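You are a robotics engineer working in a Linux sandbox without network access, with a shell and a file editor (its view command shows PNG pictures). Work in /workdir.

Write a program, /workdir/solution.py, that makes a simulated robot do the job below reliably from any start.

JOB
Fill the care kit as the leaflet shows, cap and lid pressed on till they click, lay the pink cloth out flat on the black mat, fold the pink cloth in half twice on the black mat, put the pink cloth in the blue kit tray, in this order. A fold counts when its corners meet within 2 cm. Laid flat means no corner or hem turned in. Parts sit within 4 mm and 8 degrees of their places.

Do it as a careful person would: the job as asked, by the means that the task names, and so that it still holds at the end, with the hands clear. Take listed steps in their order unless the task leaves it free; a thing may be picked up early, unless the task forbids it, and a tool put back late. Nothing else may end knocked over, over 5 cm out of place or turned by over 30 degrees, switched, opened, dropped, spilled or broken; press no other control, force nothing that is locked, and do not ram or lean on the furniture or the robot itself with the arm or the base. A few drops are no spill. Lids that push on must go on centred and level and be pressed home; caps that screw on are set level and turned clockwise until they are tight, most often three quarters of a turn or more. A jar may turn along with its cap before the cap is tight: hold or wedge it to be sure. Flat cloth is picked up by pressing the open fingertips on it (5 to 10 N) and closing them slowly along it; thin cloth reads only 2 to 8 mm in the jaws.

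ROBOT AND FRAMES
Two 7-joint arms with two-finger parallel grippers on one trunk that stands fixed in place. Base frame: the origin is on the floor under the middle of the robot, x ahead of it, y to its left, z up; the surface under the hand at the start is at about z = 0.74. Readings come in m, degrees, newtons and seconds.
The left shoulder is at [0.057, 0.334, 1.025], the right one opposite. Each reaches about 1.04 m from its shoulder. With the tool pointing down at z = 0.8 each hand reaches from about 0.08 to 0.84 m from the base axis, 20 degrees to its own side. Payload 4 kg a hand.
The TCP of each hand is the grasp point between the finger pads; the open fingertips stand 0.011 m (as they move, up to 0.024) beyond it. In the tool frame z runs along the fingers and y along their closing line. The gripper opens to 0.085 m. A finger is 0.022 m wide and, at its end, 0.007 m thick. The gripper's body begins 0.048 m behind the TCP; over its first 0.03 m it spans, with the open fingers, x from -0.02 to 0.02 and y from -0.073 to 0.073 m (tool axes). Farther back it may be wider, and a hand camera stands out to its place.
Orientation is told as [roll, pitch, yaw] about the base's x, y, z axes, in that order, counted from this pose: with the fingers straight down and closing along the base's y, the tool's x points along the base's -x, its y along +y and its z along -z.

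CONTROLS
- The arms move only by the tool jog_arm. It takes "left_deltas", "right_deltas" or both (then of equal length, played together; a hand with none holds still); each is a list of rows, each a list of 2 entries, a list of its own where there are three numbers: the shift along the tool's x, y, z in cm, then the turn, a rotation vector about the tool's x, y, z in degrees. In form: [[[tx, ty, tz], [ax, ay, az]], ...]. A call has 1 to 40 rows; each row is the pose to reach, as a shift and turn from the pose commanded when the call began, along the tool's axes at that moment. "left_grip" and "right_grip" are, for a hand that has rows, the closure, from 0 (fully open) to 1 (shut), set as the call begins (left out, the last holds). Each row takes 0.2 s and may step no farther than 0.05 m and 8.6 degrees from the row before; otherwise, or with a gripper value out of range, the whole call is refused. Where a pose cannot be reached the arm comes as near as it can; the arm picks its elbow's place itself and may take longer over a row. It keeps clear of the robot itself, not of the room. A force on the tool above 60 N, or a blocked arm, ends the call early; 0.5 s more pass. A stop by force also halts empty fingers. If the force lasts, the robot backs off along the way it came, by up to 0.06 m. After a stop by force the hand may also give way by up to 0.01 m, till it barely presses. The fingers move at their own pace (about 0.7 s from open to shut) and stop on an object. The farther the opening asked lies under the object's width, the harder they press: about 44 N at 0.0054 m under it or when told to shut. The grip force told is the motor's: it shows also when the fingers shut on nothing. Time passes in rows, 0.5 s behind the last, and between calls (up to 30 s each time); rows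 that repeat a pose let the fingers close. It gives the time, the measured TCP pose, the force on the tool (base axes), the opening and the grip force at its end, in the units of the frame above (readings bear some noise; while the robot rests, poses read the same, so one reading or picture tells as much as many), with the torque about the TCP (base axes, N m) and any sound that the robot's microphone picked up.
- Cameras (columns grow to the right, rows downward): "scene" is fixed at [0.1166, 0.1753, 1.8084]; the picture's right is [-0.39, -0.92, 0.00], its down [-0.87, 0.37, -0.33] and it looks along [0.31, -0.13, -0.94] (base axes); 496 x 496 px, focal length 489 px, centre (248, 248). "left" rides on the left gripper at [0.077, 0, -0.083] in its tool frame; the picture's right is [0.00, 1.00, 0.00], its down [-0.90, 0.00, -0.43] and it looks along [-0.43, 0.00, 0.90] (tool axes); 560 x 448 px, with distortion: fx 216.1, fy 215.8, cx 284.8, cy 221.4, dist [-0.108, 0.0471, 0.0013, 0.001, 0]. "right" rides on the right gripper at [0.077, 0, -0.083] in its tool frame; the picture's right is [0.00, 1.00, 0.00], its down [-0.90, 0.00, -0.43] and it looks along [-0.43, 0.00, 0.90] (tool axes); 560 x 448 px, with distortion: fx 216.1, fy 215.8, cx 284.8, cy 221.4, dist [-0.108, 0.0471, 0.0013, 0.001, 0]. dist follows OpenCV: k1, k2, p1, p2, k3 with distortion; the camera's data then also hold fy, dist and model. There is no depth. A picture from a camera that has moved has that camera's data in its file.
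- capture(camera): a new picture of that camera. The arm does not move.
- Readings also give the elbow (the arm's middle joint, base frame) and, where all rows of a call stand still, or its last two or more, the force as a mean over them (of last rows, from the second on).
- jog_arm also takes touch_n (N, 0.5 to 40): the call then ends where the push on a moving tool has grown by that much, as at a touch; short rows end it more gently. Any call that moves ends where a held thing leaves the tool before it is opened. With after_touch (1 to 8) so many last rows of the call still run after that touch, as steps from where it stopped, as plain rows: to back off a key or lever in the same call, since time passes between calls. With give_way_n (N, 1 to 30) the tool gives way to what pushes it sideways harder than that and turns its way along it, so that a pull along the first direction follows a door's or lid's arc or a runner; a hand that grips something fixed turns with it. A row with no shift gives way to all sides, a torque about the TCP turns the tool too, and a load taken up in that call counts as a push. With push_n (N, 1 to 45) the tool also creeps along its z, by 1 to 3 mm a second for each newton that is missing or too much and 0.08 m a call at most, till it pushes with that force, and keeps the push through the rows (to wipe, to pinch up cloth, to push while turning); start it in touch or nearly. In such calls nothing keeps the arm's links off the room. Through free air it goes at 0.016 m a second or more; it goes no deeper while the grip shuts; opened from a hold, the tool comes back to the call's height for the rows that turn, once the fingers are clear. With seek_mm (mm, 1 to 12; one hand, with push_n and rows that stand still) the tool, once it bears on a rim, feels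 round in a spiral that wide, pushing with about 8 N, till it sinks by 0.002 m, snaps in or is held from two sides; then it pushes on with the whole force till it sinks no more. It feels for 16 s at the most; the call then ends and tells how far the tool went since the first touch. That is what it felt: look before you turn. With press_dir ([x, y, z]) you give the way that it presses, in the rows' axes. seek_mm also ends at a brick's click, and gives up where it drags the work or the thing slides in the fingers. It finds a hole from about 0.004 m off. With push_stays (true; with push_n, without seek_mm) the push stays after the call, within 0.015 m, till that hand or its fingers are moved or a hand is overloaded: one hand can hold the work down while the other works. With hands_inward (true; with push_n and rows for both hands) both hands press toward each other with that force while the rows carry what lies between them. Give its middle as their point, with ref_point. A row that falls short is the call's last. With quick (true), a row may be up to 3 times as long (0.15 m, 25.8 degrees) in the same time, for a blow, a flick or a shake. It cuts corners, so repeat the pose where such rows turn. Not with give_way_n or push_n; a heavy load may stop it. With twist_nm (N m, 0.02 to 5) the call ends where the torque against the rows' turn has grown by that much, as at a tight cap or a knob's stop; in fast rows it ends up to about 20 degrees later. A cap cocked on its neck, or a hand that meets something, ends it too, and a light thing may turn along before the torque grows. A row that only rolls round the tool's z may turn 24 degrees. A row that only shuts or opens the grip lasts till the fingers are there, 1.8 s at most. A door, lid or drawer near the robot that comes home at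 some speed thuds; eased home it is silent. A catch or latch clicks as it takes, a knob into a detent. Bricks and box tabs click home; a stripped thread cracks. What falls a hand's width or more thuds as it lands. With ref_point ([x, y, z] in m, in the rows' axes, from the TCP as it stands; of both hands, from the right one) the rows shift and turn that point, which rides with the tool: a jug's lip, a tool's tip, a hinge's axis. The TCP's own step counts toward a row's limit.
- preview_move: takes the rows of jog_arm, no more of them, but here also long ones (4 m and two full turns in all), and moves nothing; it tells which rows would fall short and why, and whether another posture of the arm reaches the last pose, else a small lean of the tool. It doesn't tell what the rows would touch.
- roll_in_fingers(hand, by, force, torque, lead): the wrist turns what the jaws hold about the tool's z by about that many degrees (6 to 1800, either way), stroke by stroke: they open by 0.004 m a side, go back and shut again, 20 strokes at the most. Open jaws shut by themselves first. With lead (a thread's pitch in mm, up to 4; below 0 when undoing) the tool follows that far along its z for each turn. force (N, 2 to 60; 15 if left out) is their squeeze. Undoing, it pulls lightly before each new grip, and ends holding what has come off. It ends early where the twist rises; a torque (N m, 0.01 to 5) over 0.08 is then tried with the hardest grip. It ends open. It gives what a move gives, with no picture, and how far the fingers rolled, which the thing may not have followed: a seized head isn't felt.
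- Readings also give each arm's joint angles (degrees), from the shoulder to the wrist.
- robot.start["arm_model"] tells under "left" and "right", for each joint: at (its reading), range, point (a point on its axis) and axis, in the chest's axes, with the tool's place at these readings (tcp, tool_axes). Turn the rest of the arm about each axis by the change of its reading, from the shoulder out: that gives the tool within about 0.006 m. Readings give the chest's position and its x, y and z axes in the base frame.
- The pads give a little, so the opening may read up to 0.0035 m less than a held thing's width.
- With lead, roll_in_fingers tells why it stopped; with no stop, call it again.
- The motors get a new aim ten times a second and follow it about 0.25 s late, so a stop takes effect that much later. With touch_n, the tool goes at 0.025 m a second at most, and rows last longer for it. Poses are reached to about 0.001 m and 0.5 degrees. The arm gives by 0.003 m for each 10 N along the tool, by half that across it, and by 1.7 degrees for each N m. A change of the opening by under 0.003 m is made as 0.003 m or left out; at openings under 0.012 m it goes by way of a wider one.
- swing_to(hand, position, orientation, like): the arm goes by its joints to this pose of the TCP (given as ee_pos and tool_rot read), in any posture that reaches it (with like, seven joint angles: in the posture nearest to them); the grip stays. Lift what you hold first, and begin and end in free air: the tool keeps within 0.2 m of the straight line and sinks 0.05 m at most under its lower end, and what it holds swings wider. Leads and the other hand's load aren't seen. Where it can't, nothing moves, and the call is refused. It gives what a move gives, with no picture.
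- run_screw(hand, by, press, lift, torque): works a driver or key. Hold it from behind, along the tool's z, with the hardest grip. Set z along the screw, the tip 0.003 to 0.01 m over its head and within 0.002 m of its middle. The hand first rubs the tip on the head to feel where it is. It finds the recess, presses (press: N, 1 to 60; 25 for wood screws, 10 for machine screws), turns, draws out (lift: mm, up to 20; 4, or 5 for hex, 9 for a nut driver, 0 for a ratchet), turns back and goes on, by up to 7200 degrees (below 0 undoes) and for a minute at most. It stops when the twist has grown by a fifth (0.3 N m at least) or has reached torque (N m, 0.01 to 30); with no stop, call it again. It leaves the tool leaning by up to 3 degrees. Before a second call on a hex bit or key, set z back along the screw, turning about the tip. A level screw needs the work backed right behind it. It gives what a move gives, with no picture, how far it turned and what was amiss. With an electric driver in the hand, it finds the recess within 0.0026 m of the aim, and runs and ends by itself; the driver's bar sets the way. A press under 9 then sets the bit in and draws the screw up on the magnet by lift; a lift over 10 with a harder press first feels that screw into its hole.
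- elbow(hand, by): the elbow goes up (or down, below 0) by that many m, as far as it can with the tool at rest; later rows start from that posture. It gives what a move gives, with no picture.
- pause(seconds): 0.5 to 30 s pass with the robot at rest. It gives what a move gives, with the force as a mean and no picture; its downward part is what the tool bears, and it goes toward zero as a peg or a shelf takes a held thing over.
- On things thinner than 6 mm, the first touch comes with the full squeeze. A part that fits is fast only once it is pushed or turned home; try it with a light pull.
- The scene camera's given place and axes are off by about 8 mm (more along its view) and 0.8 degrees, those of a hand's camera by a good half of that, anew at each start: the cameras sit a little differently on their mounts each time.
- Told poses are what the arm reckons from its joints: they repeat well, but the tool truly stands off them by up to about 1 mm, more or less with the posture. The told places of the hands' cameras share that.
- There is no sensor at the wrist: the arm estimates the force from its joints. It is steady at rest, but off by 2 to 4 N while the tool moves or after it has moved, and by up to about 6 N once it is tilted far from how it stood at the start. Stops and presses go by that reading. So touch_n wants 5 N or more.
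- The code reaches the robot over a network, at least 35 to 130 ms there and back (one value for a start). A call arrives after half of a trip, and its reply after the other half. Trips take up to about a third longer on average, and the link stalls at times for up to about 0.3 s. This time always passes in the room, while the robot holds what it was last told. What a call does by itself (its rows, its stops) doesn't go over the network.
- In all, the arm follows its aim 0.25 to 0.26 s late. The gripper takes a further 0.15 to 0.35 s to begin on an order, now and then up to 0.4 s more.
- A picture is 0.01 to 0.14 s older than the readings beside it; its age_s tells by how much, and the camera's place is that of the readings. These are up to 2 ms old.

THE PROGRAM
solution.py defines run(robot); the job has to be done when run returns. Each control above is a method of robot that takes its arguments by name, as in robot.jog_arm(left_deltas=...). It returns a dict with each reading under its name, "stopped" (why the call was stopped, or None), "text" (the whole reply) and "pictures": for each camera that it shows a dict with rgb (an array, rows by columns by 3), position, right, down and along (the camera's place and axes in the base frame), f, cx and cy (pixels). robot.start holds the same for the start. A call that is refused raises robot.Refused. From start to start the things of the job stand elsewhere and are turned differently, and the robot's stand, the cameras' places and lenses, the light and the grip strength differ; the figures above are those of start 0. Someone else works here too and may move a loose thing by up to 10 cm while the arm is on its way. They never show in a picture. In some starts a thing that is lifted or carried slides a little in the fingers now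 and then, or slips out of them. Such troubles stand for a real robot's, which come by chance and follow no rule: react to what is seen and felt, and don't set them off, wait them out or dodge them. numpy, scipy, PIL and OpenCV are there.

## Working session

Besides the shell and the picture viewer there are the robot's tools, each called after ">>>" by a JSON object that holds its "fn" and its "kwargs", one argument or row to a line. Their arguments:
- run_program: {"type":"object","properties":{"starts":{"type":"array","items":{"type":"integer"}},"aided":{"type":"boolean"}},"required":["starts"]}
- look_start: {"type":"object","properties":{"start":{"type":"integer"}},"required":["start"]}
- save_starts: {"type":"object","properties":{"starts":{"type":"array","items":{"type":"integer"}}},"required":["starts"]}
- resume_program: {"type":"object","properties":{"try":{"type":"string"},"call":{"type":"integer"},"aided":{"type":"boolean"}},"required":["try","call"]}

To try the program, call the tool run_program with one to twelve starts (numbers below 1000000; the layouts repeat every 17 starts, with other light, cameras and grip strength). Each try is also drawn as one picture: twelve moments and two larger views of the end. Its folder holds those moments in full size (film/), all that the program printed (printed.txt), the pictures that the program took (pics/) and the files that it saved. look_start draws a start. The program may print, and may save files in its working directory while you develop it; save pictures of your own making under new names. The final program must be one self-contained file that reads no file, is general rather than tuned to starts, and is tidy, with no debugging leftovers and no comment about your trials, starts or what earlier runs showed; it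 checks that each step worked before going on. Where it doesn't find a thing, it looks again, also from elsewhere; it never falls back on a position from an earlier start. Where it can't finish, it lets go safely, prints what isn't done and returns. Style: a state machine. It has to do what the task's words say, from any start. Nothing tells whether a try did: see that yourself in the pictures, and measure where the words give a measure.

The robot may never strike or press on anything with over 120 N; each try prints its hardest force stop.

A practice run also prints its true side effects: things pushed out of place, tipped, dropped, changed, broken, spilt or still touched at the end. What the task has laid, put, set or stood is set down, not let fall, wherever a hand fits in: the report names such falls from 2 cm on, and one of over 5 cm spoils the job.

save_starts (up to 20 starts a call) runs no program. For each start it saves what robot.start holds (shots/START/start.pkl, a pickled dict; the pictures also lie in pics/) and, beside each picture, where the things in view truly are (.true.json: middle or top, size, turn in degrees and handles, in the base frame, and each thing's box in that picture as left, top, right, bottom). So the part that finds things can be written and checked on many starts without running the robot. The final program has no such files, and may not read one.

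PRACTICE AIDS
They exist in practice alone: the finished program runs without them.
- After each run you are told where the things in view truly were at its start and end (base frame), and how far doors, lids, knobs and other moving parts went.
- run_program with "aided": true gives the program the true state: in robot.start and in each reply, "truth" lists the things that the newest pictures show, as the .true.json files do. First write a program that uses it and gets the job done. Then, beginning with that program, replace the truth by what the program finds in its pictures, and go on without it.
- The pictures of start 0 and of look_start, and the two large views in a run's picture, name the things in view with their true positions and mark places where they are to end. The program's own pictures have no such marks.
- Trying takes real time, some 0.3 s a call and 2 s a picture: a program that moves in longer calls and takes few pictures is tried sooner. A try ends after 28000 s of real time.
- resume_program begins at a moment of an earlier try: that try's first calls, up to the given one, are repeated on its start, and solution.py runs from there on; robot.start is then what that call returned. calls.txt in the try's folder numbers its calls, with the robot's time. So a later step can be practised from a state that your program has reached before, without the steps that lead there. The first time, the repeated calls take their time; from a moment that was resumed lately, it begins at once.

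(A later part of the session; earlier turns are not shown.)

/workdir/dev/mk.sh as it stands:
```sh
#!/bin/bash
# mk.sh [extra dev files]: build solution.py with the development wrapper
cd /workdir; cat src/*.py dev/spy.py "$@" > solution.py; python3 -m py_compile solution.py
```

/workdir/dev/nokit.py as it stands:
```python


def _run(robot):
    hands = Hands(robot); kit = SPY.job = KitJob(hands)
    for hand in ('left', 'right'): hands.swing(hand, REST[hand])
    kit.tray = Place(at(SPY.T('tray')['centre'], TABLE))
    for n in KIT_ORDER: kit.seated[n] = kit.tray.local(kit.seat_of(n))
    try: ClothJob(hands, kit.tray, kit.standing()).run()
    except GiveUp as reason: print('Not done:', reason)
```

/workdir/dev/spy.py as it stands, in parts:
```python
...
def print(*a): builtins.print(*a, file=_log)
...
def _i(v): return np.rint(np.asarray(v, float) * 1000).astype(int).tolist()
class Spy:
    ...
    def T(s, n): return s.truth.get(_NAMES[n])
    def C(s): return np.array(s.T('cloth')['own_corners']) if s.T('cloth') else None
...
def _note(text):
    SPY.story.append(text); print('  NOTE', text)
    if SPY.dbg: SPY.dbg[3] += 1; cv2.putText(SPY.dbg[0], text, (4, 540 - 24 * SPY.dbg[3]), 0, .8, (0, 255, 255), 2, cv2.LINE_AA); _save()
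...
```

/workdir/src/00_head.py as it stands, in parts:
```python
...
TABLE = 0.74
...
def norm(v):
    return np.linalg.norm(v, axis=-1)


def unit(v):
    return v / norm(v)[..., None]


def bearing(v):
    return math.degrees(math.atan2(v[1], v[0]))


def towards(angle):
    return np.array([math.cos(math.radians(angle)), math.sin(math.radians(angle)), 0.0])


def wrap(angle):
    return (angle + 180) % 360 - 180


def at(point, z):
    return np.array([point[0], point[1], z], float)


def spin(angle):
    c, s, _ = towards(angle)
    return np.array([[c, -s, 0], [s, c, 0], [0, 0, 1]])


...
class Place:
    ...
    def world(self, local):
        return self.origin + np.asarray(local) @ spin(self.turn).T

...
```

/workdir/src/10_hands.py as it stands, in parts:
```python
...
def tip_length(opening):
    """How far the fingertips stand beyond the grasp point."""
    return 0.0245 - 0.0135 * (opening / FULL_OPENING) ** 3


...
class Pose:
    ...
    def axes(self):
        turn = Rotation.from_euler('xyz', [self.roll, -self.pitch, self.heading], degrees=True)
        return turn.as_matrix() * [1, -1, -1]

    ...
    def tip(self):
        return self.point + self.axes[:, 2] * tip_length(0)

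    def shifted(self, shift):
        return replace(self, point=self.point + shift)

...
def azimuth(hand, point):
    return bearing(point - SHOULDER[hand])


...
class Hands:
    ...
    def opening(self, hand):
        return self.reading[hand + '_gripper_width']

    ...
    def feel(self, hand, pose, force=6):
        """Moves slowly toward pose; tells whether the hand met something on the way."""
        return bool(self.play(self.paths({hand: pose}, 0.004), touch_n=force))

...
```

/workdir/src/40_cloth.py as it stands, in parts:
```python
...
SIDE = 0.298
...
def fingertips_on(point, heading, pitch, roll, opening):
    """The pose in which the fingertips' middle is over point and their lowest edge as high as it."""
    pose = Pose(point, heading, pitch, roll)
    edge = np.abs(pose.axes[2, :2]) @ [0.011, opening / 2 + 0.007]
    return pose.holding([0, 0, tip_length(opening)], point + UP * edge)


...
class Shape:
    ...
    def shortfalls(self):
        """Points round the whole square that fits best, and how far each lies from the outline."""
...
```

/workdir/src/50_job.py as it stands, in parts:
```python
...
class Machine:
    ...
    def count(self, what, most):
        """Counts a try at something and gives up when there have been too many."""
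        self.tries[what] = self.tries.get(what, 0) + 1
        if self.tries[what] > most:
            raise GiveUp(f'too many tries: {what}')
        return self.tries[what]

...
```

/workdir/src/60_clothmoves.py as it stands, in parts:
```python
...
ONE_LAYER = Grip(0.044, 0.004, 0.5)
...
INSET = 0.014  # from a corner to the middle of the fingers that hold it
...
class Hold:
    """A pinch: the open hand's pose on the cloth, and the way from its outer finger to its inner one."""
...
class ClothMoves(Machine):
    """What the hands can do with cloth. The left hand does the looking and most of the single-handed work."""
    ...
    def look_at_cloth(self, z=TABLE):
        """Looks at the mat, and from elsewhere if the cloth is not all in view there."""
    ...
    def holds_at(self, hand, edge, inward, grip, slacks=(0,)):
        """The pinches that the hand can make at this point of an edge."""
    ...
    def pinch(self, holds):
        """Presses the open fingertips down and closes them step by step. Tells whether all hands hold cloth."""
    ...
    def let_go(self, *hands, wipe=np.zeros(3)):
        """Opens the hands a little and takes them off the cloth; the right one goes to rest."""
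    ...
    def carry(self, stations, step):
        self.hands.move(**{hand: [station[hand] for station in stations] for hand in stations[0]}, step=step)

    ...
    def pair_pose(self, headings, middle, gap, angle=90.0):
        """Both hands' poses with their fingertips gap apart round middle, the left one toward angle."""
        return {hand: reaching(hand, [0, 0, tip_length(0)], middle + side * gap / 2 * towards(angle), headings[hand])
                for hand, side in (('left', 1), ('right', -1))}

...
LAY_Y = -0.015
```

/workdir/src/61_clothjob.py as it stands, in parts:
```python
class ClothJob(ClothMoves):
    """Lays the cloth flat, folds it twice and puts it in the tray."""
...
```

View /workdir/v/m.png

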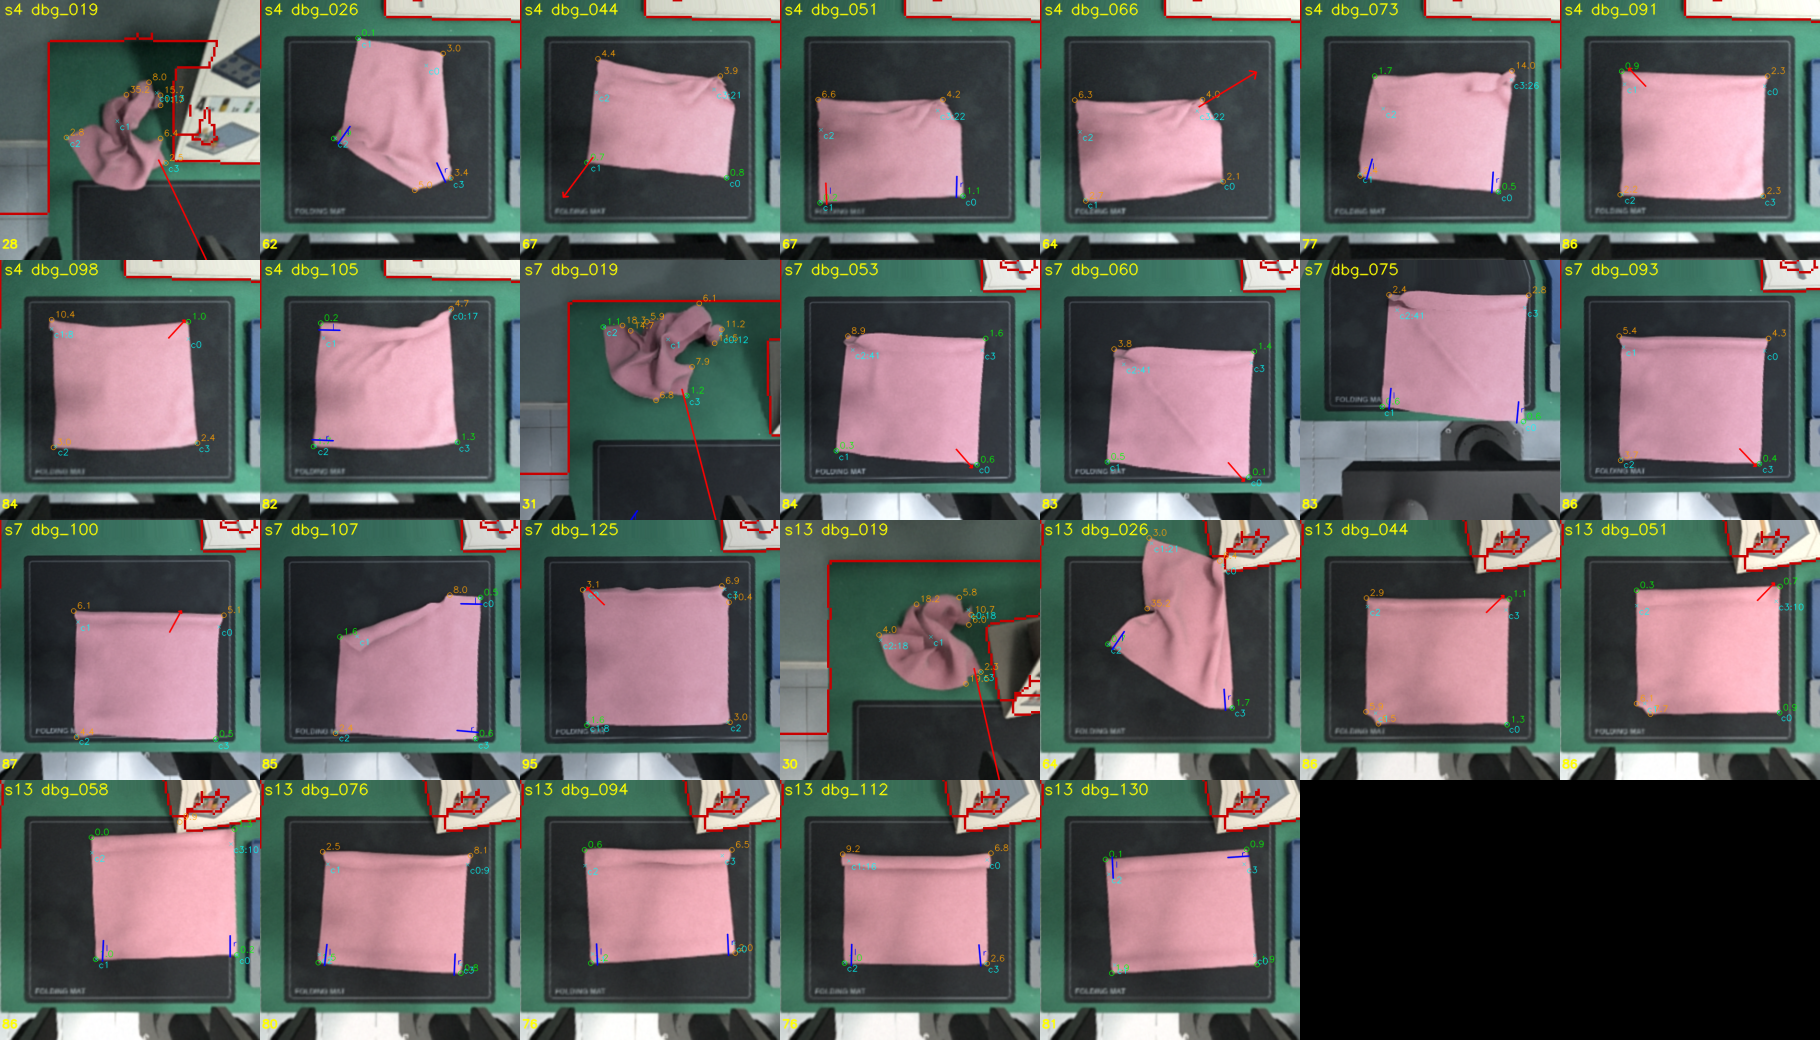

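```bash
cd /workdir; cat > dev/e19.py <<'E'
import random
@dataclass(frozen=True)
class Grip2:
    name: str
    opening: float
    outside: float
    roll: float
    follow: float
    angle: float
GRIPS = [Grip2('D44', .044, .003, .5, .5, 45), Grip2('D36', .036, .003, .5, .5, 45), Grip2('D28', .028, .003, .5, .5, 45), Grip2('DS36', .036, .004, .5, 0, 45),
         Grip2('A37', .037, .002, .5, .5, 0), Grip2('S35', .035, .005, 0, 0, 0), Grip2('L40', .040, .003, .5, .5, 90)]
def _closed_to(self, opening, z):
    pose, grip = self.pose, self.grip
    spot = pose.point + pose.axes[:, 2] * tip_length(grip.opening) + self.inward * (grip.opening - opening) * getattr(grip, 'follow', .5)
    roll = grip.roll * np.sign(self.inward @ towards(pose.heading + 90))
    return fingertips_on(at(spot, z), pose.heading, pose.pitch, roll, opening)
Hold.closed_to = _closed_to
def _corner_hold(self, hand, tip, hem, side, goal):
    turn = wrap(goal - bearing(hem)); normal = unit(side - (side @ hem) * hem); G = ONE_LAYER
    inward, edge = {0: (normal, tip.point + INSET * hem), 45: (unit(hem + side), tip.point), 90: (hem, tip.point + INSET * normal)}[G.angle]
    twist = wrap(bearing(normal) - bearing(inward)) if G.angle == 45 else 0
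    flipped = (spin(turn) @ normal)[0] > 0
    ends = [azimuth(hand, self.mat.world([x, -0.13 * goal / 90, 0])) for x in (-0.2, 0.12)]
    options = []
    for hold in self.holds_at(hand, edge, inward, G, (0, 15, -15)):
        h = hold.pose.heading + turn
        if abs(h + twist - ends[0]) < 135 and abs(h + 2 * twist * flipped - ends[1]) < 135:
            hold = replace(hold, turn=turn + twist); object.__setattr__(hold, 'last', twist if flipped else -twist); object.__setattr__(hold, 'flipped', flipped); options.append(hold)
    return min(options, key=lambda hold: hold.cost, default=None)
ClothMoves.corner_hold = _corner_hold
def _lay(self, holds):
    C0 = SPY.C(); idx = [int(norm(C0 - h.pose.tip).argmin()) for h in holds.values()]; d0 = [norm(C0[i] - h.pose.tip) for i, h in zip(idx, holds.values())]; a0 = self.shape.area / SIDE ** 2
    ok = self.pinch(holds); jaws = [round(self.hands.opening(h) * 1000, 1) for h in holds]; flipped = holds['left'].flipped
    head = f'LAY {ONE_LAYER.name} flip={int(flipped)} a0={a0:.2f} d0={_i(d0)} jaws={jaws}'
    if not ok: print(head, 'MISS'); return self.let_go(*holds)
    left, right = (self.hands.pose[hand].tip for hand in ('left', 'right'))
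    gap, top = norm(left - right), self.mat.world([-0.21, LAY_Y, 0.33]); stations = []
    for share, rise in ((0, 0.12), (0.25, 0.45), (0.5, 0.7), (0.75, 0.9), (1, 1)):
        headings = {hand: hold.pose.heading + share * hold.turn for hand, hold in holds.items()}
        middle = at((left + right) / 2 * (1 - share) + top * share, TABLE + 0.33 * rise)
        stations.append(self.pair_pose(headings, middle, gap, 90 + (1 - share) * (bearing(left - right) - 90)))
    self.carry(stations, 0.035)
    self.hands.feel('left', self.hands.pose['left'].shifted(towards(90) * max(0.01, 0.29 - gap)), 5)
    gap = norm(self.hands.pose['left'].tip - self.hands.pose['right'].tip) - 0.008
    self.carry([self.pair_pose({h: headings[h] + s * holds[h].last for h in holds}, self.mat.world([x, LAY_Y, z]), gap)
                for x, z, s in ((-0.21, 0.33, 0), (-0.21, 0.275, 0), (-0.08, 0.14, .3), (0.07, 0.03, .8), (0.105, 0.025, 1), (0.1, 0.009, 1))], 0.025)
    self.let_go('left', 'right', wipe=towards(0) * 0.012 * flipped)
    shape = self.look_at_cloth(); C = SPY.C(); F = shape.shortfalls()[0]
    _note(f'{ONE_LAYER.name} f{int(flipped)}')
    print(head, f'gap={gap*1000:.0f} -> a={shape.area / SIDE ** 2:.2f} open={SPY.T("cloth")["lies_open"]} held_z={_i(C[idx, 2] - TABLE)} sides={_i(norm(C - np.roll(C, 1, 0)))}')
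    self.looked = True
ClothMoves.lay = _lay
def _inspect(self):
    global ONE_LAYER
    self.count('spread', 9)
    if not getattr(self, 'looked', False): self.look_at_cloth()
    self.looked = False; ONE_LAYER = random.choice(GRIPS)
    return self.spread
ClothJob.inspect = _inspect
E
sed -i 's/builtins.print(. .\.join(SPY.story)\[-300:\])/builtins.print(" ".join(SPY.story)[-120:])/' dev/spy.py
dev/mk.sh dev/nokit.py dev/e19.py
```

```text
(no output)
```

>>> {"fn": "run_program", "kwargs": {
  "starts": [0,1,2,3,5,6,8,9,10,11],
  "aided": true
}}

```text
start 0: the program ran to its end; ended at 329 s after 137 calls; force stops 0; side effects: none; picture: runs/047_start0/film.png
truly, at the start (base frame, m): blue mist bottle middle [0.601, -0.232, 0.784], turned 94.0 degrees; red dust blower middle [0.495, -0.209, 0.784], turned -121.0 degrees; silver polish tin middle [0.441, -0.307, 0.755], turned -40.0 degrees; brown dropper bottle middle [0.391, -0.384, 0.774], turned 151.0 degrees; green swab tube middle [0.347, -0.295, 0.773], turned 128.0 degrees; yellow port brush middle [0.363, -0.202, 0.77], turned -70.0 degrees; orange pump cap middle [0.425, -0.206, 0.754], turned 145.0 degrees; purple tin lid middle [0.556, -0.295, 0.745], turned -92.0 degrees; pink cloth middle [0.764, 0.414, 0.763], its own corners [[0.812, 0.325, 0.758], [0.776, 0.428, 0.74], [0.773, 0.481, 0.758], [0.72, 0.356, 0.741]], 22% lying open; black mat top [0.482, 0.28, 0.74], turned -90.0 degrees; kit case top [0.522, -0.06, 0.744], turned -90.0 degrees; blue kit tray middle [0.475, -0.06, 0.752], turned -90.0 degrees; pocketed middle frame middle [0.497, -0.475, 0.756], turned -90.0 degrees; care kit leaflet middle [0.767, 0.064, 0.873], turned -81.0 degrees; wide parts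 rest middle [0.497, -0.525, 0.746], turned -90.0 degrees
truly, at the end (base frame, m): blue mist bottle middle [0.601, -0.232, 0.784], turned 94.0 degrees; red dust blower middle [0.495, -0.209, 0.784], turned -121.0 degrees; silver polish tin middle [0.441, -0.307, 0.755], turned -40.0 degrees; brown dropper bottle middle [0.391, -0.384, 0.774], turned 151.0 degrees; green swab tube middle [0.347, -0.295, 0.773], turned 128.0 degrees; yellow port brush middle [0.363, -0.202, 0.77], turned -70.0 degrees; orange pump cap middle [0.425, -0.206, 0.754], turned 145.0 degrees; purple tin lid middle [0.556, -0.295, 0.745], turned -92.0 degrees; pink cloth middle [0.511, 0.276, 0.743], its own corners [[0.398, 0.434, 0.741], [0.571, 0.403, 0.749], [0.577, 0.126, 0.768], [0.37, 0.149, 0.741]], 80% lying open; black mat top [0.482, 0.28, 0.74], turned -90.0 degrees; kit case top [0.522, -0.06, 0.744], turned -90.0 degrees; pocketed middle frame middle [0.497, -0.475, 0.756], turned -90.0 degrees; wide parts rest middle [0.497, -0.525, 0.746], turned -90.0 degrees; copper backed screen middle [0.497, -0.575, 0.754], turned -90.0 degrees; black loudspeaker middle [0.455, -0.661, 0.756], turned -90.0 degrees; small parts rest middle [0.497, -0.683, 0.746], turned -90.0 degrees
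22 S 46 P2.0/2.0 86 S35 f1 P0.0/2.0 89 P1.7/1.7 89 L40 f0 P1.7/0.0 90 P2.0/1.7 95 S35 f1 95 95 P1.3/1.7 78 L40 f1

start 1: the program ran to its end; ended at 282 s after 127 calls; force stops 0; side effects: none; picture: runs/047_start1/film.png
truly, at the start (base frame, m): blue mist bottle middle [0.64, -0.586, 0.784], turned -158.0 degrees; red dust blower middle [0.722, -0.47, 0.784], turned 14.0 degrees; silver polish tin middle [0.545, -0.452, 0.755], turned -79.0 degrees; brown dropper bottle middle [0.488, -0.604, 0.774], turned -97.0 degrees; green swab tube middle [0.77, -0.336, 0.773], turned 16.0 degrees; yellow port brush middle [0.413, -0.551, 0.77], turned 40.0 degrees; orange pump cap middle [0.761, -0.394, 0.754], turned -22.0 degrees; purple tin lid middle [0.464, -0.476, 0.745], turned 54.0 degrees; pink cloth middle [0.831, 0.167, 0.76], its own corners [[0.852, 0.05, 0.764], [0.859, 0.173, 0.743], [0.851, 0.292, 0.741], [0.747, 0.095, 0.741]], 32% lying open; black mat top [0.582, 0.08, 0.74], turned -90.0 degrees; kit case top [0.622, -0.26, 0.744], turned -90.0 degrees; black loudspeaker middle [0.555, -0.861, 0.756], turned -90.0 degrees; copper backed screen middle [0.597, -0.775, 0.754], turned -90.0 degrees; wide parts rest middle [0.597, -0.725, 0.746], turned -90.0 degrees; pocketed middle frame middle [0.597, -0.675, 0.756], turned -90.0 degrees; blue kit tray middle [0.575, -0.26, 0.752], turned -90.0 degrees
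truly, at the end (base frame, m): blue mist bottle middle [0.64, -0.586, 0.784], turned -158.0 degrees; red dust blower middle [0.722, -0.47, 0.784], turned 14.0 degrees; silver polish tin middle [0.545, -0.452, 0.755], turned -79.0 degrees; brown dropper bottle middle [0.488, -0.604, 0.774], turned -97.0 degrees; green swab tube middle [0.77, -0.336, 0.773], turned 16.0 degrees; yellow port brush middle [0.413, -0.551, 0.77], turned 40.0 degrees; orange pump cap middle [0.761, -0.394, 0.754], turned -22.0 degrees; purple tin lid middle [0.464, -0.476, 0.745], turned 54.0 degrees; pink cloth middle [0.59, 0.088, 0.742], its own corners [[0.726, -0.069, 0.742], [0.713, 0.194, 0.763], [0.46, 0.241, 0.741], [0.438, -0.041, 0.741]], 96% lying open; black mat top [0.582, 0.08, 0.74], turned -90.0 degrees; kit case top [0.622, -0.26, 0.744], turned -90.0 degrees; blue kit tray middle [0.575, -0.26, 0.752], turned -90.0 degrees
29 S P0.0/1.7 74 P0.8/1.7 52 D36 f1 S 66 P0.0/0.0 66 S 70 P0.0/0.8 69 S 70 P2.1/1.7 94 D36 f1

start 2: the program ran to its end; ended at 224 s after 108 calls; force stops 0; side effects: none; picture: runs/047_start2/film.png
truly, at the start (base frame, m): blue mist bottle middle [0.28, -0.267, 0.784], turned -163.0 degrees; red dust blower middle [0.71, -0.289, 0.784], turned 144.0 degrees; silver polish tin middle [0.548, -0.338, 0.755], turned -1.0 degrees; brown dropper bottle middle [0.396, -0.37, 0.774], turned 179.0 degrees; green swab tube middle [0.798, -0.334, 0.773], turned 42.0 degrees; yellow port brush middle [0.572, -0.26, 0.77], turned -81.0 degrees; orange pump cap middle [0.325, -0.25, 0.754], turned 180.0 degrees; purple tin lid middle [0.44, -0.256, 0.745], turned -171.0 degrees; pink cloth middle [0.828, 0.313, 0.758],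 its own corners [[0.852, 0.198, 0.759], [0.85, 0.307, 0.741], [0.872, 0.452, 0.741], [0.739, 0.273, 0.741]], 33% lying open; black mat top [0.482, 0.23, 0.74], turned -90.0 degrees; kit case top [0.522, -0.11, 0.744], turned -90.0 degrees; blue kit tray middle [0.475, -0.11, 0.752], turned -90.0 degrees; pocketed middle frame middle [0.497, -0.525, 0.756], turned -90.0 degrees; care kit leaflet middle [0.796, -0.019, 0.873], turned -93.0 degrees; wide parts rest middle [0.497, -0.575, 0.746], turned -90.0 degrees
truly, at the end (base frame, m): blue mist bottle middle [0.28, -0.267, 0.784], turned -163.0 degrees; red dust blower middle [0.71, -0.289, 0.784], turned 144.0 degrees; silver polish tin middle [0.548, -0.338, 0.755], turned -1.0 degrees; brown dropper bottle middle [0.396, -0.37, 0.774], turned 179.0 degrees; green swab tube middle [0.798, -0.334, 0.773], turned 42.0 degrees; yellow port brush middle [0.572, -0.26, 0.77], turned -81.0 degrees; orange pump cap middle [0.325, -0.25, 0.754], turned 180.0 degrees; purple tin lid middle [0.44, -0.256, 0.745], turned -171.0 degrees; pink cloth middle [0.449, 0.199, 0.743], its own corners [[0.316, 0.041, 0.741], [0.336, 0.327, 0.741], [0.536, 0.355, 0.741], [0.5, 0.088, 0.749]], 73% lying open; black mat top [0.482, 0.23, 0.74], turned -90.0 degrees; kit case top [0.522, -0.11, 0.744], turned -90.0 degrees; blue kit tray middle [0.475, -0.11, 0.752], turned -90.0 degrees; pocketed middle frame middle [0.497, -0.525, 0.756], turned -90.0 degrees; wide parts rest middle [0.497, -0.575, 0.746], turned -90.0 degrees; copper backed screen middle [0.497, -0.625, 0.754], turned -90.0 degrees; black loudspeaker middle [0.455, -0.711, 0.756], turned -90.0 degrees
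32 S 73 P2.1/2.1 78 L40 f1 P1.6/0.0 77 P2.3/4.7 73 L40 f0 S 74 S 71 S 71 S 71 S

start 3: the program ran to its end; ended at 349 s after 150 calls; force stops 0; side effects: none; picture: runs/047_start3/film.png
truly, at the start (base frame, m): blue mist bottle middle [0.835, -0.209, 0.784], turned 68.0 degrees; red dust blower middle [0.511, -0.242, 0.784], turned 96.0 degrees; silver polish tin middle [0.466, -0.376, 0.755], turned 104.0 degrees; brown dropper bottle middle [0.673, -0.3, 0.774], turned -28.0 degrees; green swab tube middle [0.73, -0.399, 0.773], turned 77.0 degrees; yellow port brush middle [0.748, -0.28, 0.77], turned -160.0 degrees; orange pump cap middle [0.724, -0.223, 0.754], turned -98.0 degrees; purple tin lid middle [0.425, -0.245, 0.745], turned 171.0 degrees; pink cloth middle [0.874, 0.356, 0.759], its own corners [[0.921, 0.249, 0.772], [0.9, 0.357, 0.741], [0.894, 0.495, 0.741], [0.794, 0.322, 0.741]], 32% lying open; black mat top [0.582, 0.28, 0.74], turned -90.0 degrees; kit case top [0.622, -0.06, 0.744], turned -90.0 degrees; blue kit tray middle [0.575, -0.06, 0.752], turned -90.0 degrees; pocketed middle frame middle [0.597, -0.475, 0.756], turned -90.0 degrees; wide parts rest middle [0.597, -0.525, 0.746], turned -90.0 degrees
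truly, at the end (base frame, m): blue mist bottle middle [0.835, -0.209, 0.784], turned 68.0 degrees; red dust blower middle [0.511, -0.242, 0.784], turned 96.0 degrees; silver polish tin middle [0.466, -0.376, 0.755], turned 104.0 degrees; brown dropper bottle middle [0.673, -0.3, 0.774], turned -28.0 degrees; green swab tube middle [0.73, -0.399, 0.773], turned 77.0 degrees; yellow port brush middle [0.748, -0.28, 0.77], turned -160.0 degrees; orange pump cap middle [0.724, -0.223, 0.754], turned -98.0 degrees; purple tin lid middle [0.425, -0.245, 0.745], turned 171.0 degrees; pink cloth middle [0.598, 0.264, 0.743], its own corners [[0.693, 0.128, 0.742], [0.688, 0.383, 0.745], [0.457, 0.403, 0.746], [0.48, 0.121, 0.756]], 79% lying open; black mat top [0.582, 0.28, 0.74], turned -90.0 degrees; kit case top [0.622, -0.06, 0.744], turned -90.0 degrees; pocketed middle frame middle [0.597, -0.475, 0.756], turned -90.0 degrees; wide parts rest middle [0.597, -0.525, 0.746], turned -90.0 degrees; copper backed screen middle [0.597, -0.575, 0.754], turned -90.0 degrees; black loudspeaker middle [0.555, -0.661, 0.756], turned -90.0 degrees
 S S 73 P1.5/0.0 74 P1.5/1.5 97 DS36 f0 P1.5/0.0 97 P1.5/2.0 94 D44 f1 P0.0/0.0 94 P2.0/2.5 91 A37 f0 P1.5/2.5 78 A37 f1

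start 5: the program ran to its end; ended at 275 s after 125 calls; force stops 0; side effects: none; picture: runs/047_start5/film.png
truly, at the start (base frame, m): blue mist bottle middle [0.727, -0.454, 0.784], turned -19.0 degrees; red dust blower middle [0.468, -0.354, 0.784], turned -44.0 degrees; silver polish tin middle [0.542, -0.328, 0.755], turned -11.0 degrees; brown dropper bottle middle [0.399, -0.375, 0.774], turned -124.0 degrees; green swab tube middle [0.391, -0.247, 0.773], turned 63.0 degrees; yellow port brush middle [0.618, -0.354, 0.77], turned 141.0 degrees; orange pump cap middle [0.694, -0.357, 0.754], turned 152.0 degrees; purple tin lid middle [0.505, -0.423, 0.745], turned -92.0 degrees; pink cloth middle [0.906, 0.298, 0.762], its own corners [[0.977, 0.191, 0.763], [0.917, 0.277, 0.741], [0.922, 0.397, 0.746], [0.844, 0.214, 0.741]], 29% lying open; black mat top [0.582, 0.18, 0.74], turned -90.0 degrees; kit case top [0.622, -0.16, 0.744], turned -90.0 degrees; blue kit tray middle [0.575, -0.16, 0.752], turned -90.0 degrees; care kit leaflet middle [0.902, -0.095, 0.873], turned -93.0 degrees
truly, at the end (base frame, m): blue mist bottle middle [0.727, -0.454, 0.784], turned -19.0 degrees; red dust blower middle [0.468, -0.354, 0.784], turned -44.0 degrees; silver polish tin middle [0.542, -0.328, 0.755], turned -11.0 degrees; brown dropper bottle middle [0.399, -0.375, 0.774], turned -124.0 degrees; green swab tube middle [0.391, -0.247, 0.773], turned 63.0 degrees; yellow port brush middle [0.618, -0.354, 0.77], turned 141.0 degrees; orange pump cap middle [0.694, -0.357, 0.754], turned 152.0 degrees; purple tin lid middle [0.505, -0.423, 0.745], turned -92.0 degrees; pink cloth middle [0.628, 0.118, 0.744], its own corners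 [[0.627, 0.001, 0.741], [0.654, 0.281, 0.741], [0.476, 0.222, 0.741], [0.577, -0.029, 0.741]], 65% lying open; black mat top [0.582, 0.18, 0.74], turned -90.0 degrees; kit case top [0.622, -0.16, 0.744], turned -90.0 degrees; care kit leaflet middle [0.902, -0.095, 0.873], turned -93.0 degrees; blue kit tray middle [0.575, -0.16, 0.752], turned -90.0 degrees; pocketed middle frame middle [0.597, -0.575, 0.756], turned -90.0 degrees; wide parts rest middle [0.597, -0.625, 0.746], turned -90.0 degrees; copper backed screen middle [0.597, -0.675, 0.754], turned -90.0 degrees
29 S P0.0/1.6 S 82 P1.6/0.6 48 D36 f1 S 46 S 65 P1.9/3.2 64 L40 f1 S 64 S

start 6: the program ran to its end; ended at 378 s after 161 calls; force stops 0; side effects: none; picture: runs/047_start6/film.png
truly, at the start (base frame, m): blue mist bottle middle [0.586, -0.287, 0.784], turned 28.0 degrees; red dust blower middle [0.652, -0.44, 0.784], turned -96.0 degrees; silver polish tin middle [0.735, -0.428, 0.755], turned 74.0 degrees; brown dropper bottle middle [0.643, -0.256, 0.774], turned -45.0 degrees; green swab tube middle [0.421, -0.387, 0.773], turned 37.0 degrees; yellow port brush middle [0.515, -0.356, 0.77], turned 163.0 degrees; orange pump cap middle [0.465, -0.431, 0.754], turned -83.0 degrees; purple tin lid middle [0.457, -0.255, 0.745], turned 7.0 degrees; pink cloth middle [0.96, 0.333, 0.761], its own corners [[1.028, 0.234, 0.753], [0.98, 0.332, 0.74], [0.984, 0.478, 0.742], [0.868, 0.281, 0.741]], 32% lying open; black mat top [0.582, 0.23, 0.74], turned -90.0 degrees; kit case top [0.622, -0.11, 0.744], turned -90.0 degrees; pocketed middle frame middle [0.597, -0.525, 0.756], turned -90.0 degrees; blue kit tray middle [0.575, -0.11, 0.752], turned -90.0 degrees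; wide parts rest middle [0.597, -0.575, 0.746], turned -90.0 degrees; copper backed screen middle [0.597, -0.625, 0.754], turned -90.0 degrees; care kit leaflet middle [0.884, -0.18, 0.873], turned -93.0 degrees
truly, at the end (base frame, m): blue mist bottle middle [0.586, -0.287, 0.784], turned 28.0 degrees; red dust blower middle [0.652, -0.44, 0.784], turned -96.0 degrees; silver polish tin middle [0.735, -0.428, 0.755], turned 74.0 degrees; brown dropper bottle middle [0.643, -0.256, 0.774], turned -45.0 degrees; green swab tube middle [0.421, -0.387, 0.773], turned 37.0 degrees; yellow port brush middle [0.515, -0.356, 0.77], turned 163.0 degrees; orange pump cap middle [0.465, -0.431, 0.754], turned -83.0 degrees; purple tin lid middle [0.457, -0.255, 0.745], turned 7.0 degrees; pink cloth middle [0.597, 0.211, 0.742], its own corners [[0.462, 0.059, 0.741], [0.465, 0.345, 0.742], [0.691, 0.362, 0.743], [0.682, 0.087, 0.742]], 87% lying open; black mat top [0.582, 0.23, 0.74], turned -90.0 degrees; kit case top [0.622, -0.11, 0.744], turned -90.0 degrees; pocketed middle frame middle [0.597, -0.525, 0.756], turned -90.0 degrees; wide parts rest middle [0.597, -0.575, 0.746], turned -90.0 degrees; copper backed screen middle [0.597, -0.625, 0.754], turned -90.0 degrees; blue kit tray middle [0.575, -0.11, 0.752], turned -90.0 degrees
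7 D44 f1 P1.5/1.5 94 D36 f1 P1.5/1.5 94 D44 f0 P0.0/1.9 92 S 94 P1.9/2.3 92 A37 f0 P2.3/1.5 87 L40 f0 P1.9/1.5 84 D28 f1

start 8: the program ran to its end; ended at 335 s after 145 calls; force stops 0; side effects: none; picture: runs/047_start8/film.png
truly, at the start (base frame, m): blue mist bottle middle [0.402, -0.414, 0.784], turned -170.0 degrees; red dust blower middle [0.828, -0.475, 0.784], turned -179.0 degrees; silver polish tin middle [0.51, -0.429, 0.755], turned 70.0 degrees; brown dropper bottle middle [0.593, -0.489, 0.774], turned 94.0 degrees; green swab tube middle [0.481, -0.512, 0.773], turned 101.0 degrees; yellow port brush middle [0.425, -0.539, 0.77], turned 131.0 degrees; orange pump cap middle [0.721, -0.572, 0.754], turned -76.0 degrees; purple tin lid middle [0.675, -0.474, 0.745], turned -156.0 degrees; pink cloth middle [0.903, 0.204, 0.759], its own corners [[0.99, 0.128, 0.76], [0.929, 0.209, 0.743], [0.917, 0.306, 0.762], [0.836, 0.125, 0.741]], 28% lying open; black mat top [0.582, 0.08, 0.74], turned -90.0 degrees; kit case top [0.622, -0.26, 0.744], turned -90.0 degrees; blue kit tray middle [0.575, -0.26, 0.752], turned -90.0 degrees; pocketed middle frame middle [0.597, -0.675, 0.756], turned -90.0 degrees
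truly, at the end (base frame, m): blue mist bottle middle [0.402, -0.414, 0.784], turned -170.0 degrees; red dust blower middle [0.828, -0.475, 0.784], turned -179.0 degrees; silver polish tin middle [0.51, -0.429, 0.755], turned 70.0 degrees; brown dropper bottle middle [0.593, -0.489, 0.774], turned 94.0 degrees; green swab tube middle [0.481, -0.512, 0.773], turned 101.0 degrees; yellow port brush middle [0.425, -0.539, 0.77], turned 131.0 degrees; orange pump cap middle [0.721, -0.572, 0.754], turned -76.0 degrees; purple tin lid middle [0.675, -0.474, 0.745], turned -156.0 degrees; pink cloth middle [0.601, 0.063, 0.743], its own corners [[0.651, -0.078, 0.764], [0.479, -0.079, 0.741], [0.47, 0.209, 0.741], [0.655, 0.184, 0.759]], 78% lying open; black mat top [0.582, 0.08, 0.74], turned -90.0 degrees; kit case top [0.622, -0.26, 0.744], turned -90.0 degrees; blue kit tray middle [0.575, -0.26, 0.752], turned -90.0 degrees
 P2.0/2.0 90 L40 f0 P2.0/2.0 91 L40 f0 P2.0/2.0 77 L40 f1 77 77 P1.6/1.6 97 D28 f1 P1.6/2.0 77 L40 f1 P2.4/6.8 76 L40 f0

start 9: the program ran to its end; ended at 255 s after 117 calls; force stops 0; side effects: none; picture: runs/047_start9/film.png
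truly, at the start (base frame, m): blue mist bottle middle [0.585, -0.327, 0.784], turned 130.0 degrees; red dust blower middle [0.419, -0.335, 0.784], turned -43.0 degrees; silver polish tin middle [0.44, -0.427, 0.755], turned 16.0 degrees; brown dropper bottle middle [0.717, -0.26, 0.774], turned 108.0 degrees; green swab tube middle [0.771, -0.406, 0.773], turned -158.0 degrees; yellow port brush middle [0.55, -0.416, 0.77], turned 82.0 degrees; orange pump cap middle [0.81, -0.336, 0.754], turned 162.0 degrees; purple tin lid middle [0.52, -0.267, 0.745], turned -160.0 degrees; pink cloth middle [0.948, 0.308, 0.758], its own corners [[0.966, 0.176, 0.742], [0.976, 0.306, 0.741], [0.993, 0.433, 0.741], [0.859, 0.274, 0.741]], 34% lying open; black mat top [0.582, 0.23, 0.74], turned -90.0 degrees; kit case top [0.622, -0.11, 0.744], turned -90.0 degrees; blue kit tray middle [0.575, -0.11, 0.752], turned -90.0 degrees; pocketed middle frame middle [0.597, -0.525, 0.756], turned -90.0 degrees; wide parts rest middle [0.597, -0.575, 0.746], turned -90.0 degrees
truly, at the end (base frame, m): blue mist bottle middle [0.585, -0.327, 0.784], turned 130.0 degrees; red dust blower middle [0.419, -0.335, 0.784], turned -43.0 degrees; silver polish tin middle [0.44, -0.427, 0.755], turned 16.0 degrees; brown dropper bottle middle [0.717, -0.26, 0.774], turned 108.0 degrees; green swab tube middle [0.771, -0.406, 0.773], turned -158.0 degrees; yellow port brush middle [0.55, -0.416, 0.77], turned 82.0 degrees; orange pump cap middle [0.81, -0.336, 0.754], turned 162.0 degrees; purple tin lid middle [0.52, -0.267, 0.745], turned -160.0 degrees; pink cloth middle [0.575, 0.213, 0.742], its own corners [[0.443, 0.063, 0.741], [0.426, 0.341, 0.741], [0.711, 0.362, 0.753], [0.699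, 0.095, 0.755]], 95% lying open; black mat top [0.582, 0.23, 0.74], turned -90.0 degrees; kit case top [0.622, -0.11, 0.744], turned -90.0 degrees; pocketed middle frame middle [0.597, -0.525, 0.756], turned -90.0 degrees; wide parts rest middle [0.597, -0.575, 0.746], turned -90.0 degrees; copper backed screen middle [0.597, -0.625, 0.754], turned -90.0 degrees; blue kit tray middle [0.575, -0.11, 0.752], turned -90.0 degrees
33 S 34 S 50 S 50 P1.9/2.4 51 D36 f0 S 60 S 61 P1.6/0.0 61 S 68 P1.6/1.6 92 D44 f1

start 10: the program ran to its end; ended at 389 s after 169 calls; force stops 0; side effects: none; picture: runs/047_start10/film.png
truly, at the start (base frame, m): blue mist bottle middle [0.547, -0.444, 0.784], turned 53.0 degrees; red dust blower middle [0.597, -0.54, 0.784], turned 103.0 degrees; silver polish tin middle [0.37, -0.381, 0.755], turned 77.0 degrees; brown dropper bottle middle [0.44, -0.344, 0.774], turned -90.0 degrees; green swab tube middle [0.519, -0.361, 0.773], turned 179.0 degrees; yellow port brush middle [0.394, -0.519, 0.77], turned -75.0 degrees; orange pump cap middle [0.426, -0.392, 0.754], turned 166.0 degrees; purple tin lid middle [0.459, -0.462, 0.745], turned 105.0 degrees; pink cloth middle [0.722, 0.238, 0.76], its own corners [[0.793, 0.149, 0.759], [0.749, 0.243, 0.742], [0.746, 0.331, 0.741], [0.647, 0.175, 0.741]], 27% lying open; black mat top [0.482, 0.13, 0.74], turned -90.0 degrees; kit case top [0.522, -0.21, 0.744], turned -90.0 degrees; pocketed middle frame middle [0.497, -0.625, 0.756], turned -90.0 degrees; wide parts rest middle [0.497, -0.675, 0.746], turned -90.0 degrees; copper backed screen middle [0.497, -0.725, 0.754], turned -90.0 degrees; care kit leaflet middle [0.782, -0.197, 0.873], turned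 -85.0 degrees; blue kit tray middle [0.475, -0.21, 0.752], turned -90.0 degrees
truly, at the end (base frame, m): blue mist bottle middle [0.547, -0.444, 0.784], turned 53.0 degrees; red dust blower middle [0.597, -0.54, 0.784], turned 103.0 degrees; silver polish tin middle [0.37, -0.381, 0.755], turned 77.0 degrees; brown dropper bottle middle [0.44, -0.344, 0.774], turned -90.0 degrees; green swab tube middle [0.519, -0.361, 0.773], turned 179.0 degrees; yellow port brush middle [0.394, -0.519, 0.77], turned -75.0 degrees; orange pump cap middle [0.426, -0.392, 0.754], turned 166.0 degrees; purple tin lid middle [0.459, -0.462, 0.745], turned 105.0 degrees; pink cloth middle [0.485, 0.122, 0.742], its own corners [[0.638, -0.015, 0.752], [0.597, 0.26, 0.753], [0.363, 0.231, 0.752], [0.368, -0.012, 0.741]], 94% lying open; black mat top [0.482, 0.13, 0.74], turned -90.0 degrees; kit case top [0.522, -0.21, 0.744], turned -90.0 degrees; blue kit tray middle [0.475, -0.21, 0.752], turned -90.0 degrees; pocketed middle frame middle [0.497, -0.625, 0.756], turned -90.0 degrees; wide parts rest middle [0.497, -0.675, 0.746], turned -90.0 degrees; copper backed screen middle [0.497, -0.725, 0.754], turned -90.0 degrees
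.5 97 D44 f1 P2.0/2.0 97 D44 f1 P3.5/2.0 93 DS36 f1 P1.5/2.0 86 A37 f1 P0.0/1.5 85 P2.7/1.5 95 D28 f1 P2.0/2.0 94 D44 f1

start 11: the program ran to its end; ended at 371 s after 156 calls; force stops 0; side effects: none; picture: runs/047_start11/film.png
truly, at the start (base frame, m): blue mist bottle middle [0.368, -0.262, 0.784], turned -133.0 degrees; red dust blower middle [0.824, -0.315, 0.784], turned 137.0 degrees; silver polish tin middle [0.478, -0.391, 0.755], turned -115.0 degrees; brown dropper bottle middle [0.466, -0.25, 0.774], turned -156.0 degrees; green swab tube middle [0.539, -0.226, 0.773], turned 137.0 degrees; yellow port brush middle [0.374, -0.356, 0.77], turned 154.0 degrees; orange pump cap middle [0.637, -0.395, 0.754], turned 55.0 degrees; purple tin lid middle [0.616, -0.251, 0.745], turned -87.0 degrees; pink cloth middle [0.857, 0.332, 0.757], its own corners [[0.944, 0.227, 0.744], [0.908, 0.349, 0.743], [0.921, 0.439, 0.741], [0.73, 0.319, 0.741]], 37% lying open; black mat top [0.532, 0.28, 0.74], turned -90.0 degrees; kit case top [0.572, -0.06, 0.744], turned -90.0 degrees; blue kit tray middle [0.525, -0.06, 0.752], turned -90.0 degrees; care kit leaflet middle [0.862, 0.058, 0.873], turned -82.0 degrees
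truly, at the end (base frame, m): blue mist bottle middle [0.368, -0.262, 0.784], turned -133.0 degrees; red dust blower middle [0.824, -0.315, 0.784], turned 137.0 degrees; silver polish tin middle [0.478, -0.391, 0.755], turned -115.0 degrees; brown dropper bottle middle [0.466, -0.25, 0.774], turned -156.0 degrees; green swab tube middle [0.539, -0.226, 0.773], turned 137.0 degrees; yellow port brush middle [0.374, -0.356, 0.77], turned 154.0 degrees; orange pump cap middle [0.637, -0.395, 0.754], turned 55.0 degrees; purple tin lid middle [0.616, -0.251, 0.745], turned -87.0 degrees; pink cloth middle [0.535, 0.281, 0.742], its own corners [[0.625, 0.137, 0.742], [0.609, 0.411, 0.75], [0.406, 0.427, 0.741], [0.397, 0.139, 0.741]], 85% lying open; black mat top [0.532, 0.28, 0.74], turned -90.0 degrees; kit case top [0.572, -0.06, 0.744], turned -90.0 degrees; pocketed middle frame middle [0.547, -0.475, 0.756], turned -90.0 degrees; wide parts rest middle [0.547, -0.525, 0.746], turned -90.0 degrees; copper backed screen middle [0.547, -0.575, 0.754], turned -90.0 degrees; black loudspeaker middle [0.505, -0.661, 0.756], turned -90.0 degrees; care kit leaflet middle [0.862, 0.058, 0.873], turned -82.0 degrees
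.6/1.6 93 D44 f1 P1.6/2.1 91 D44 f1 P2.9/2.1 85 D36 f0 P2.1/1.6 95 D36 f1 P1.6/1.6 87 D44 f1 P1.6/2.1 84 A37 f0 P1.6/0.0
```

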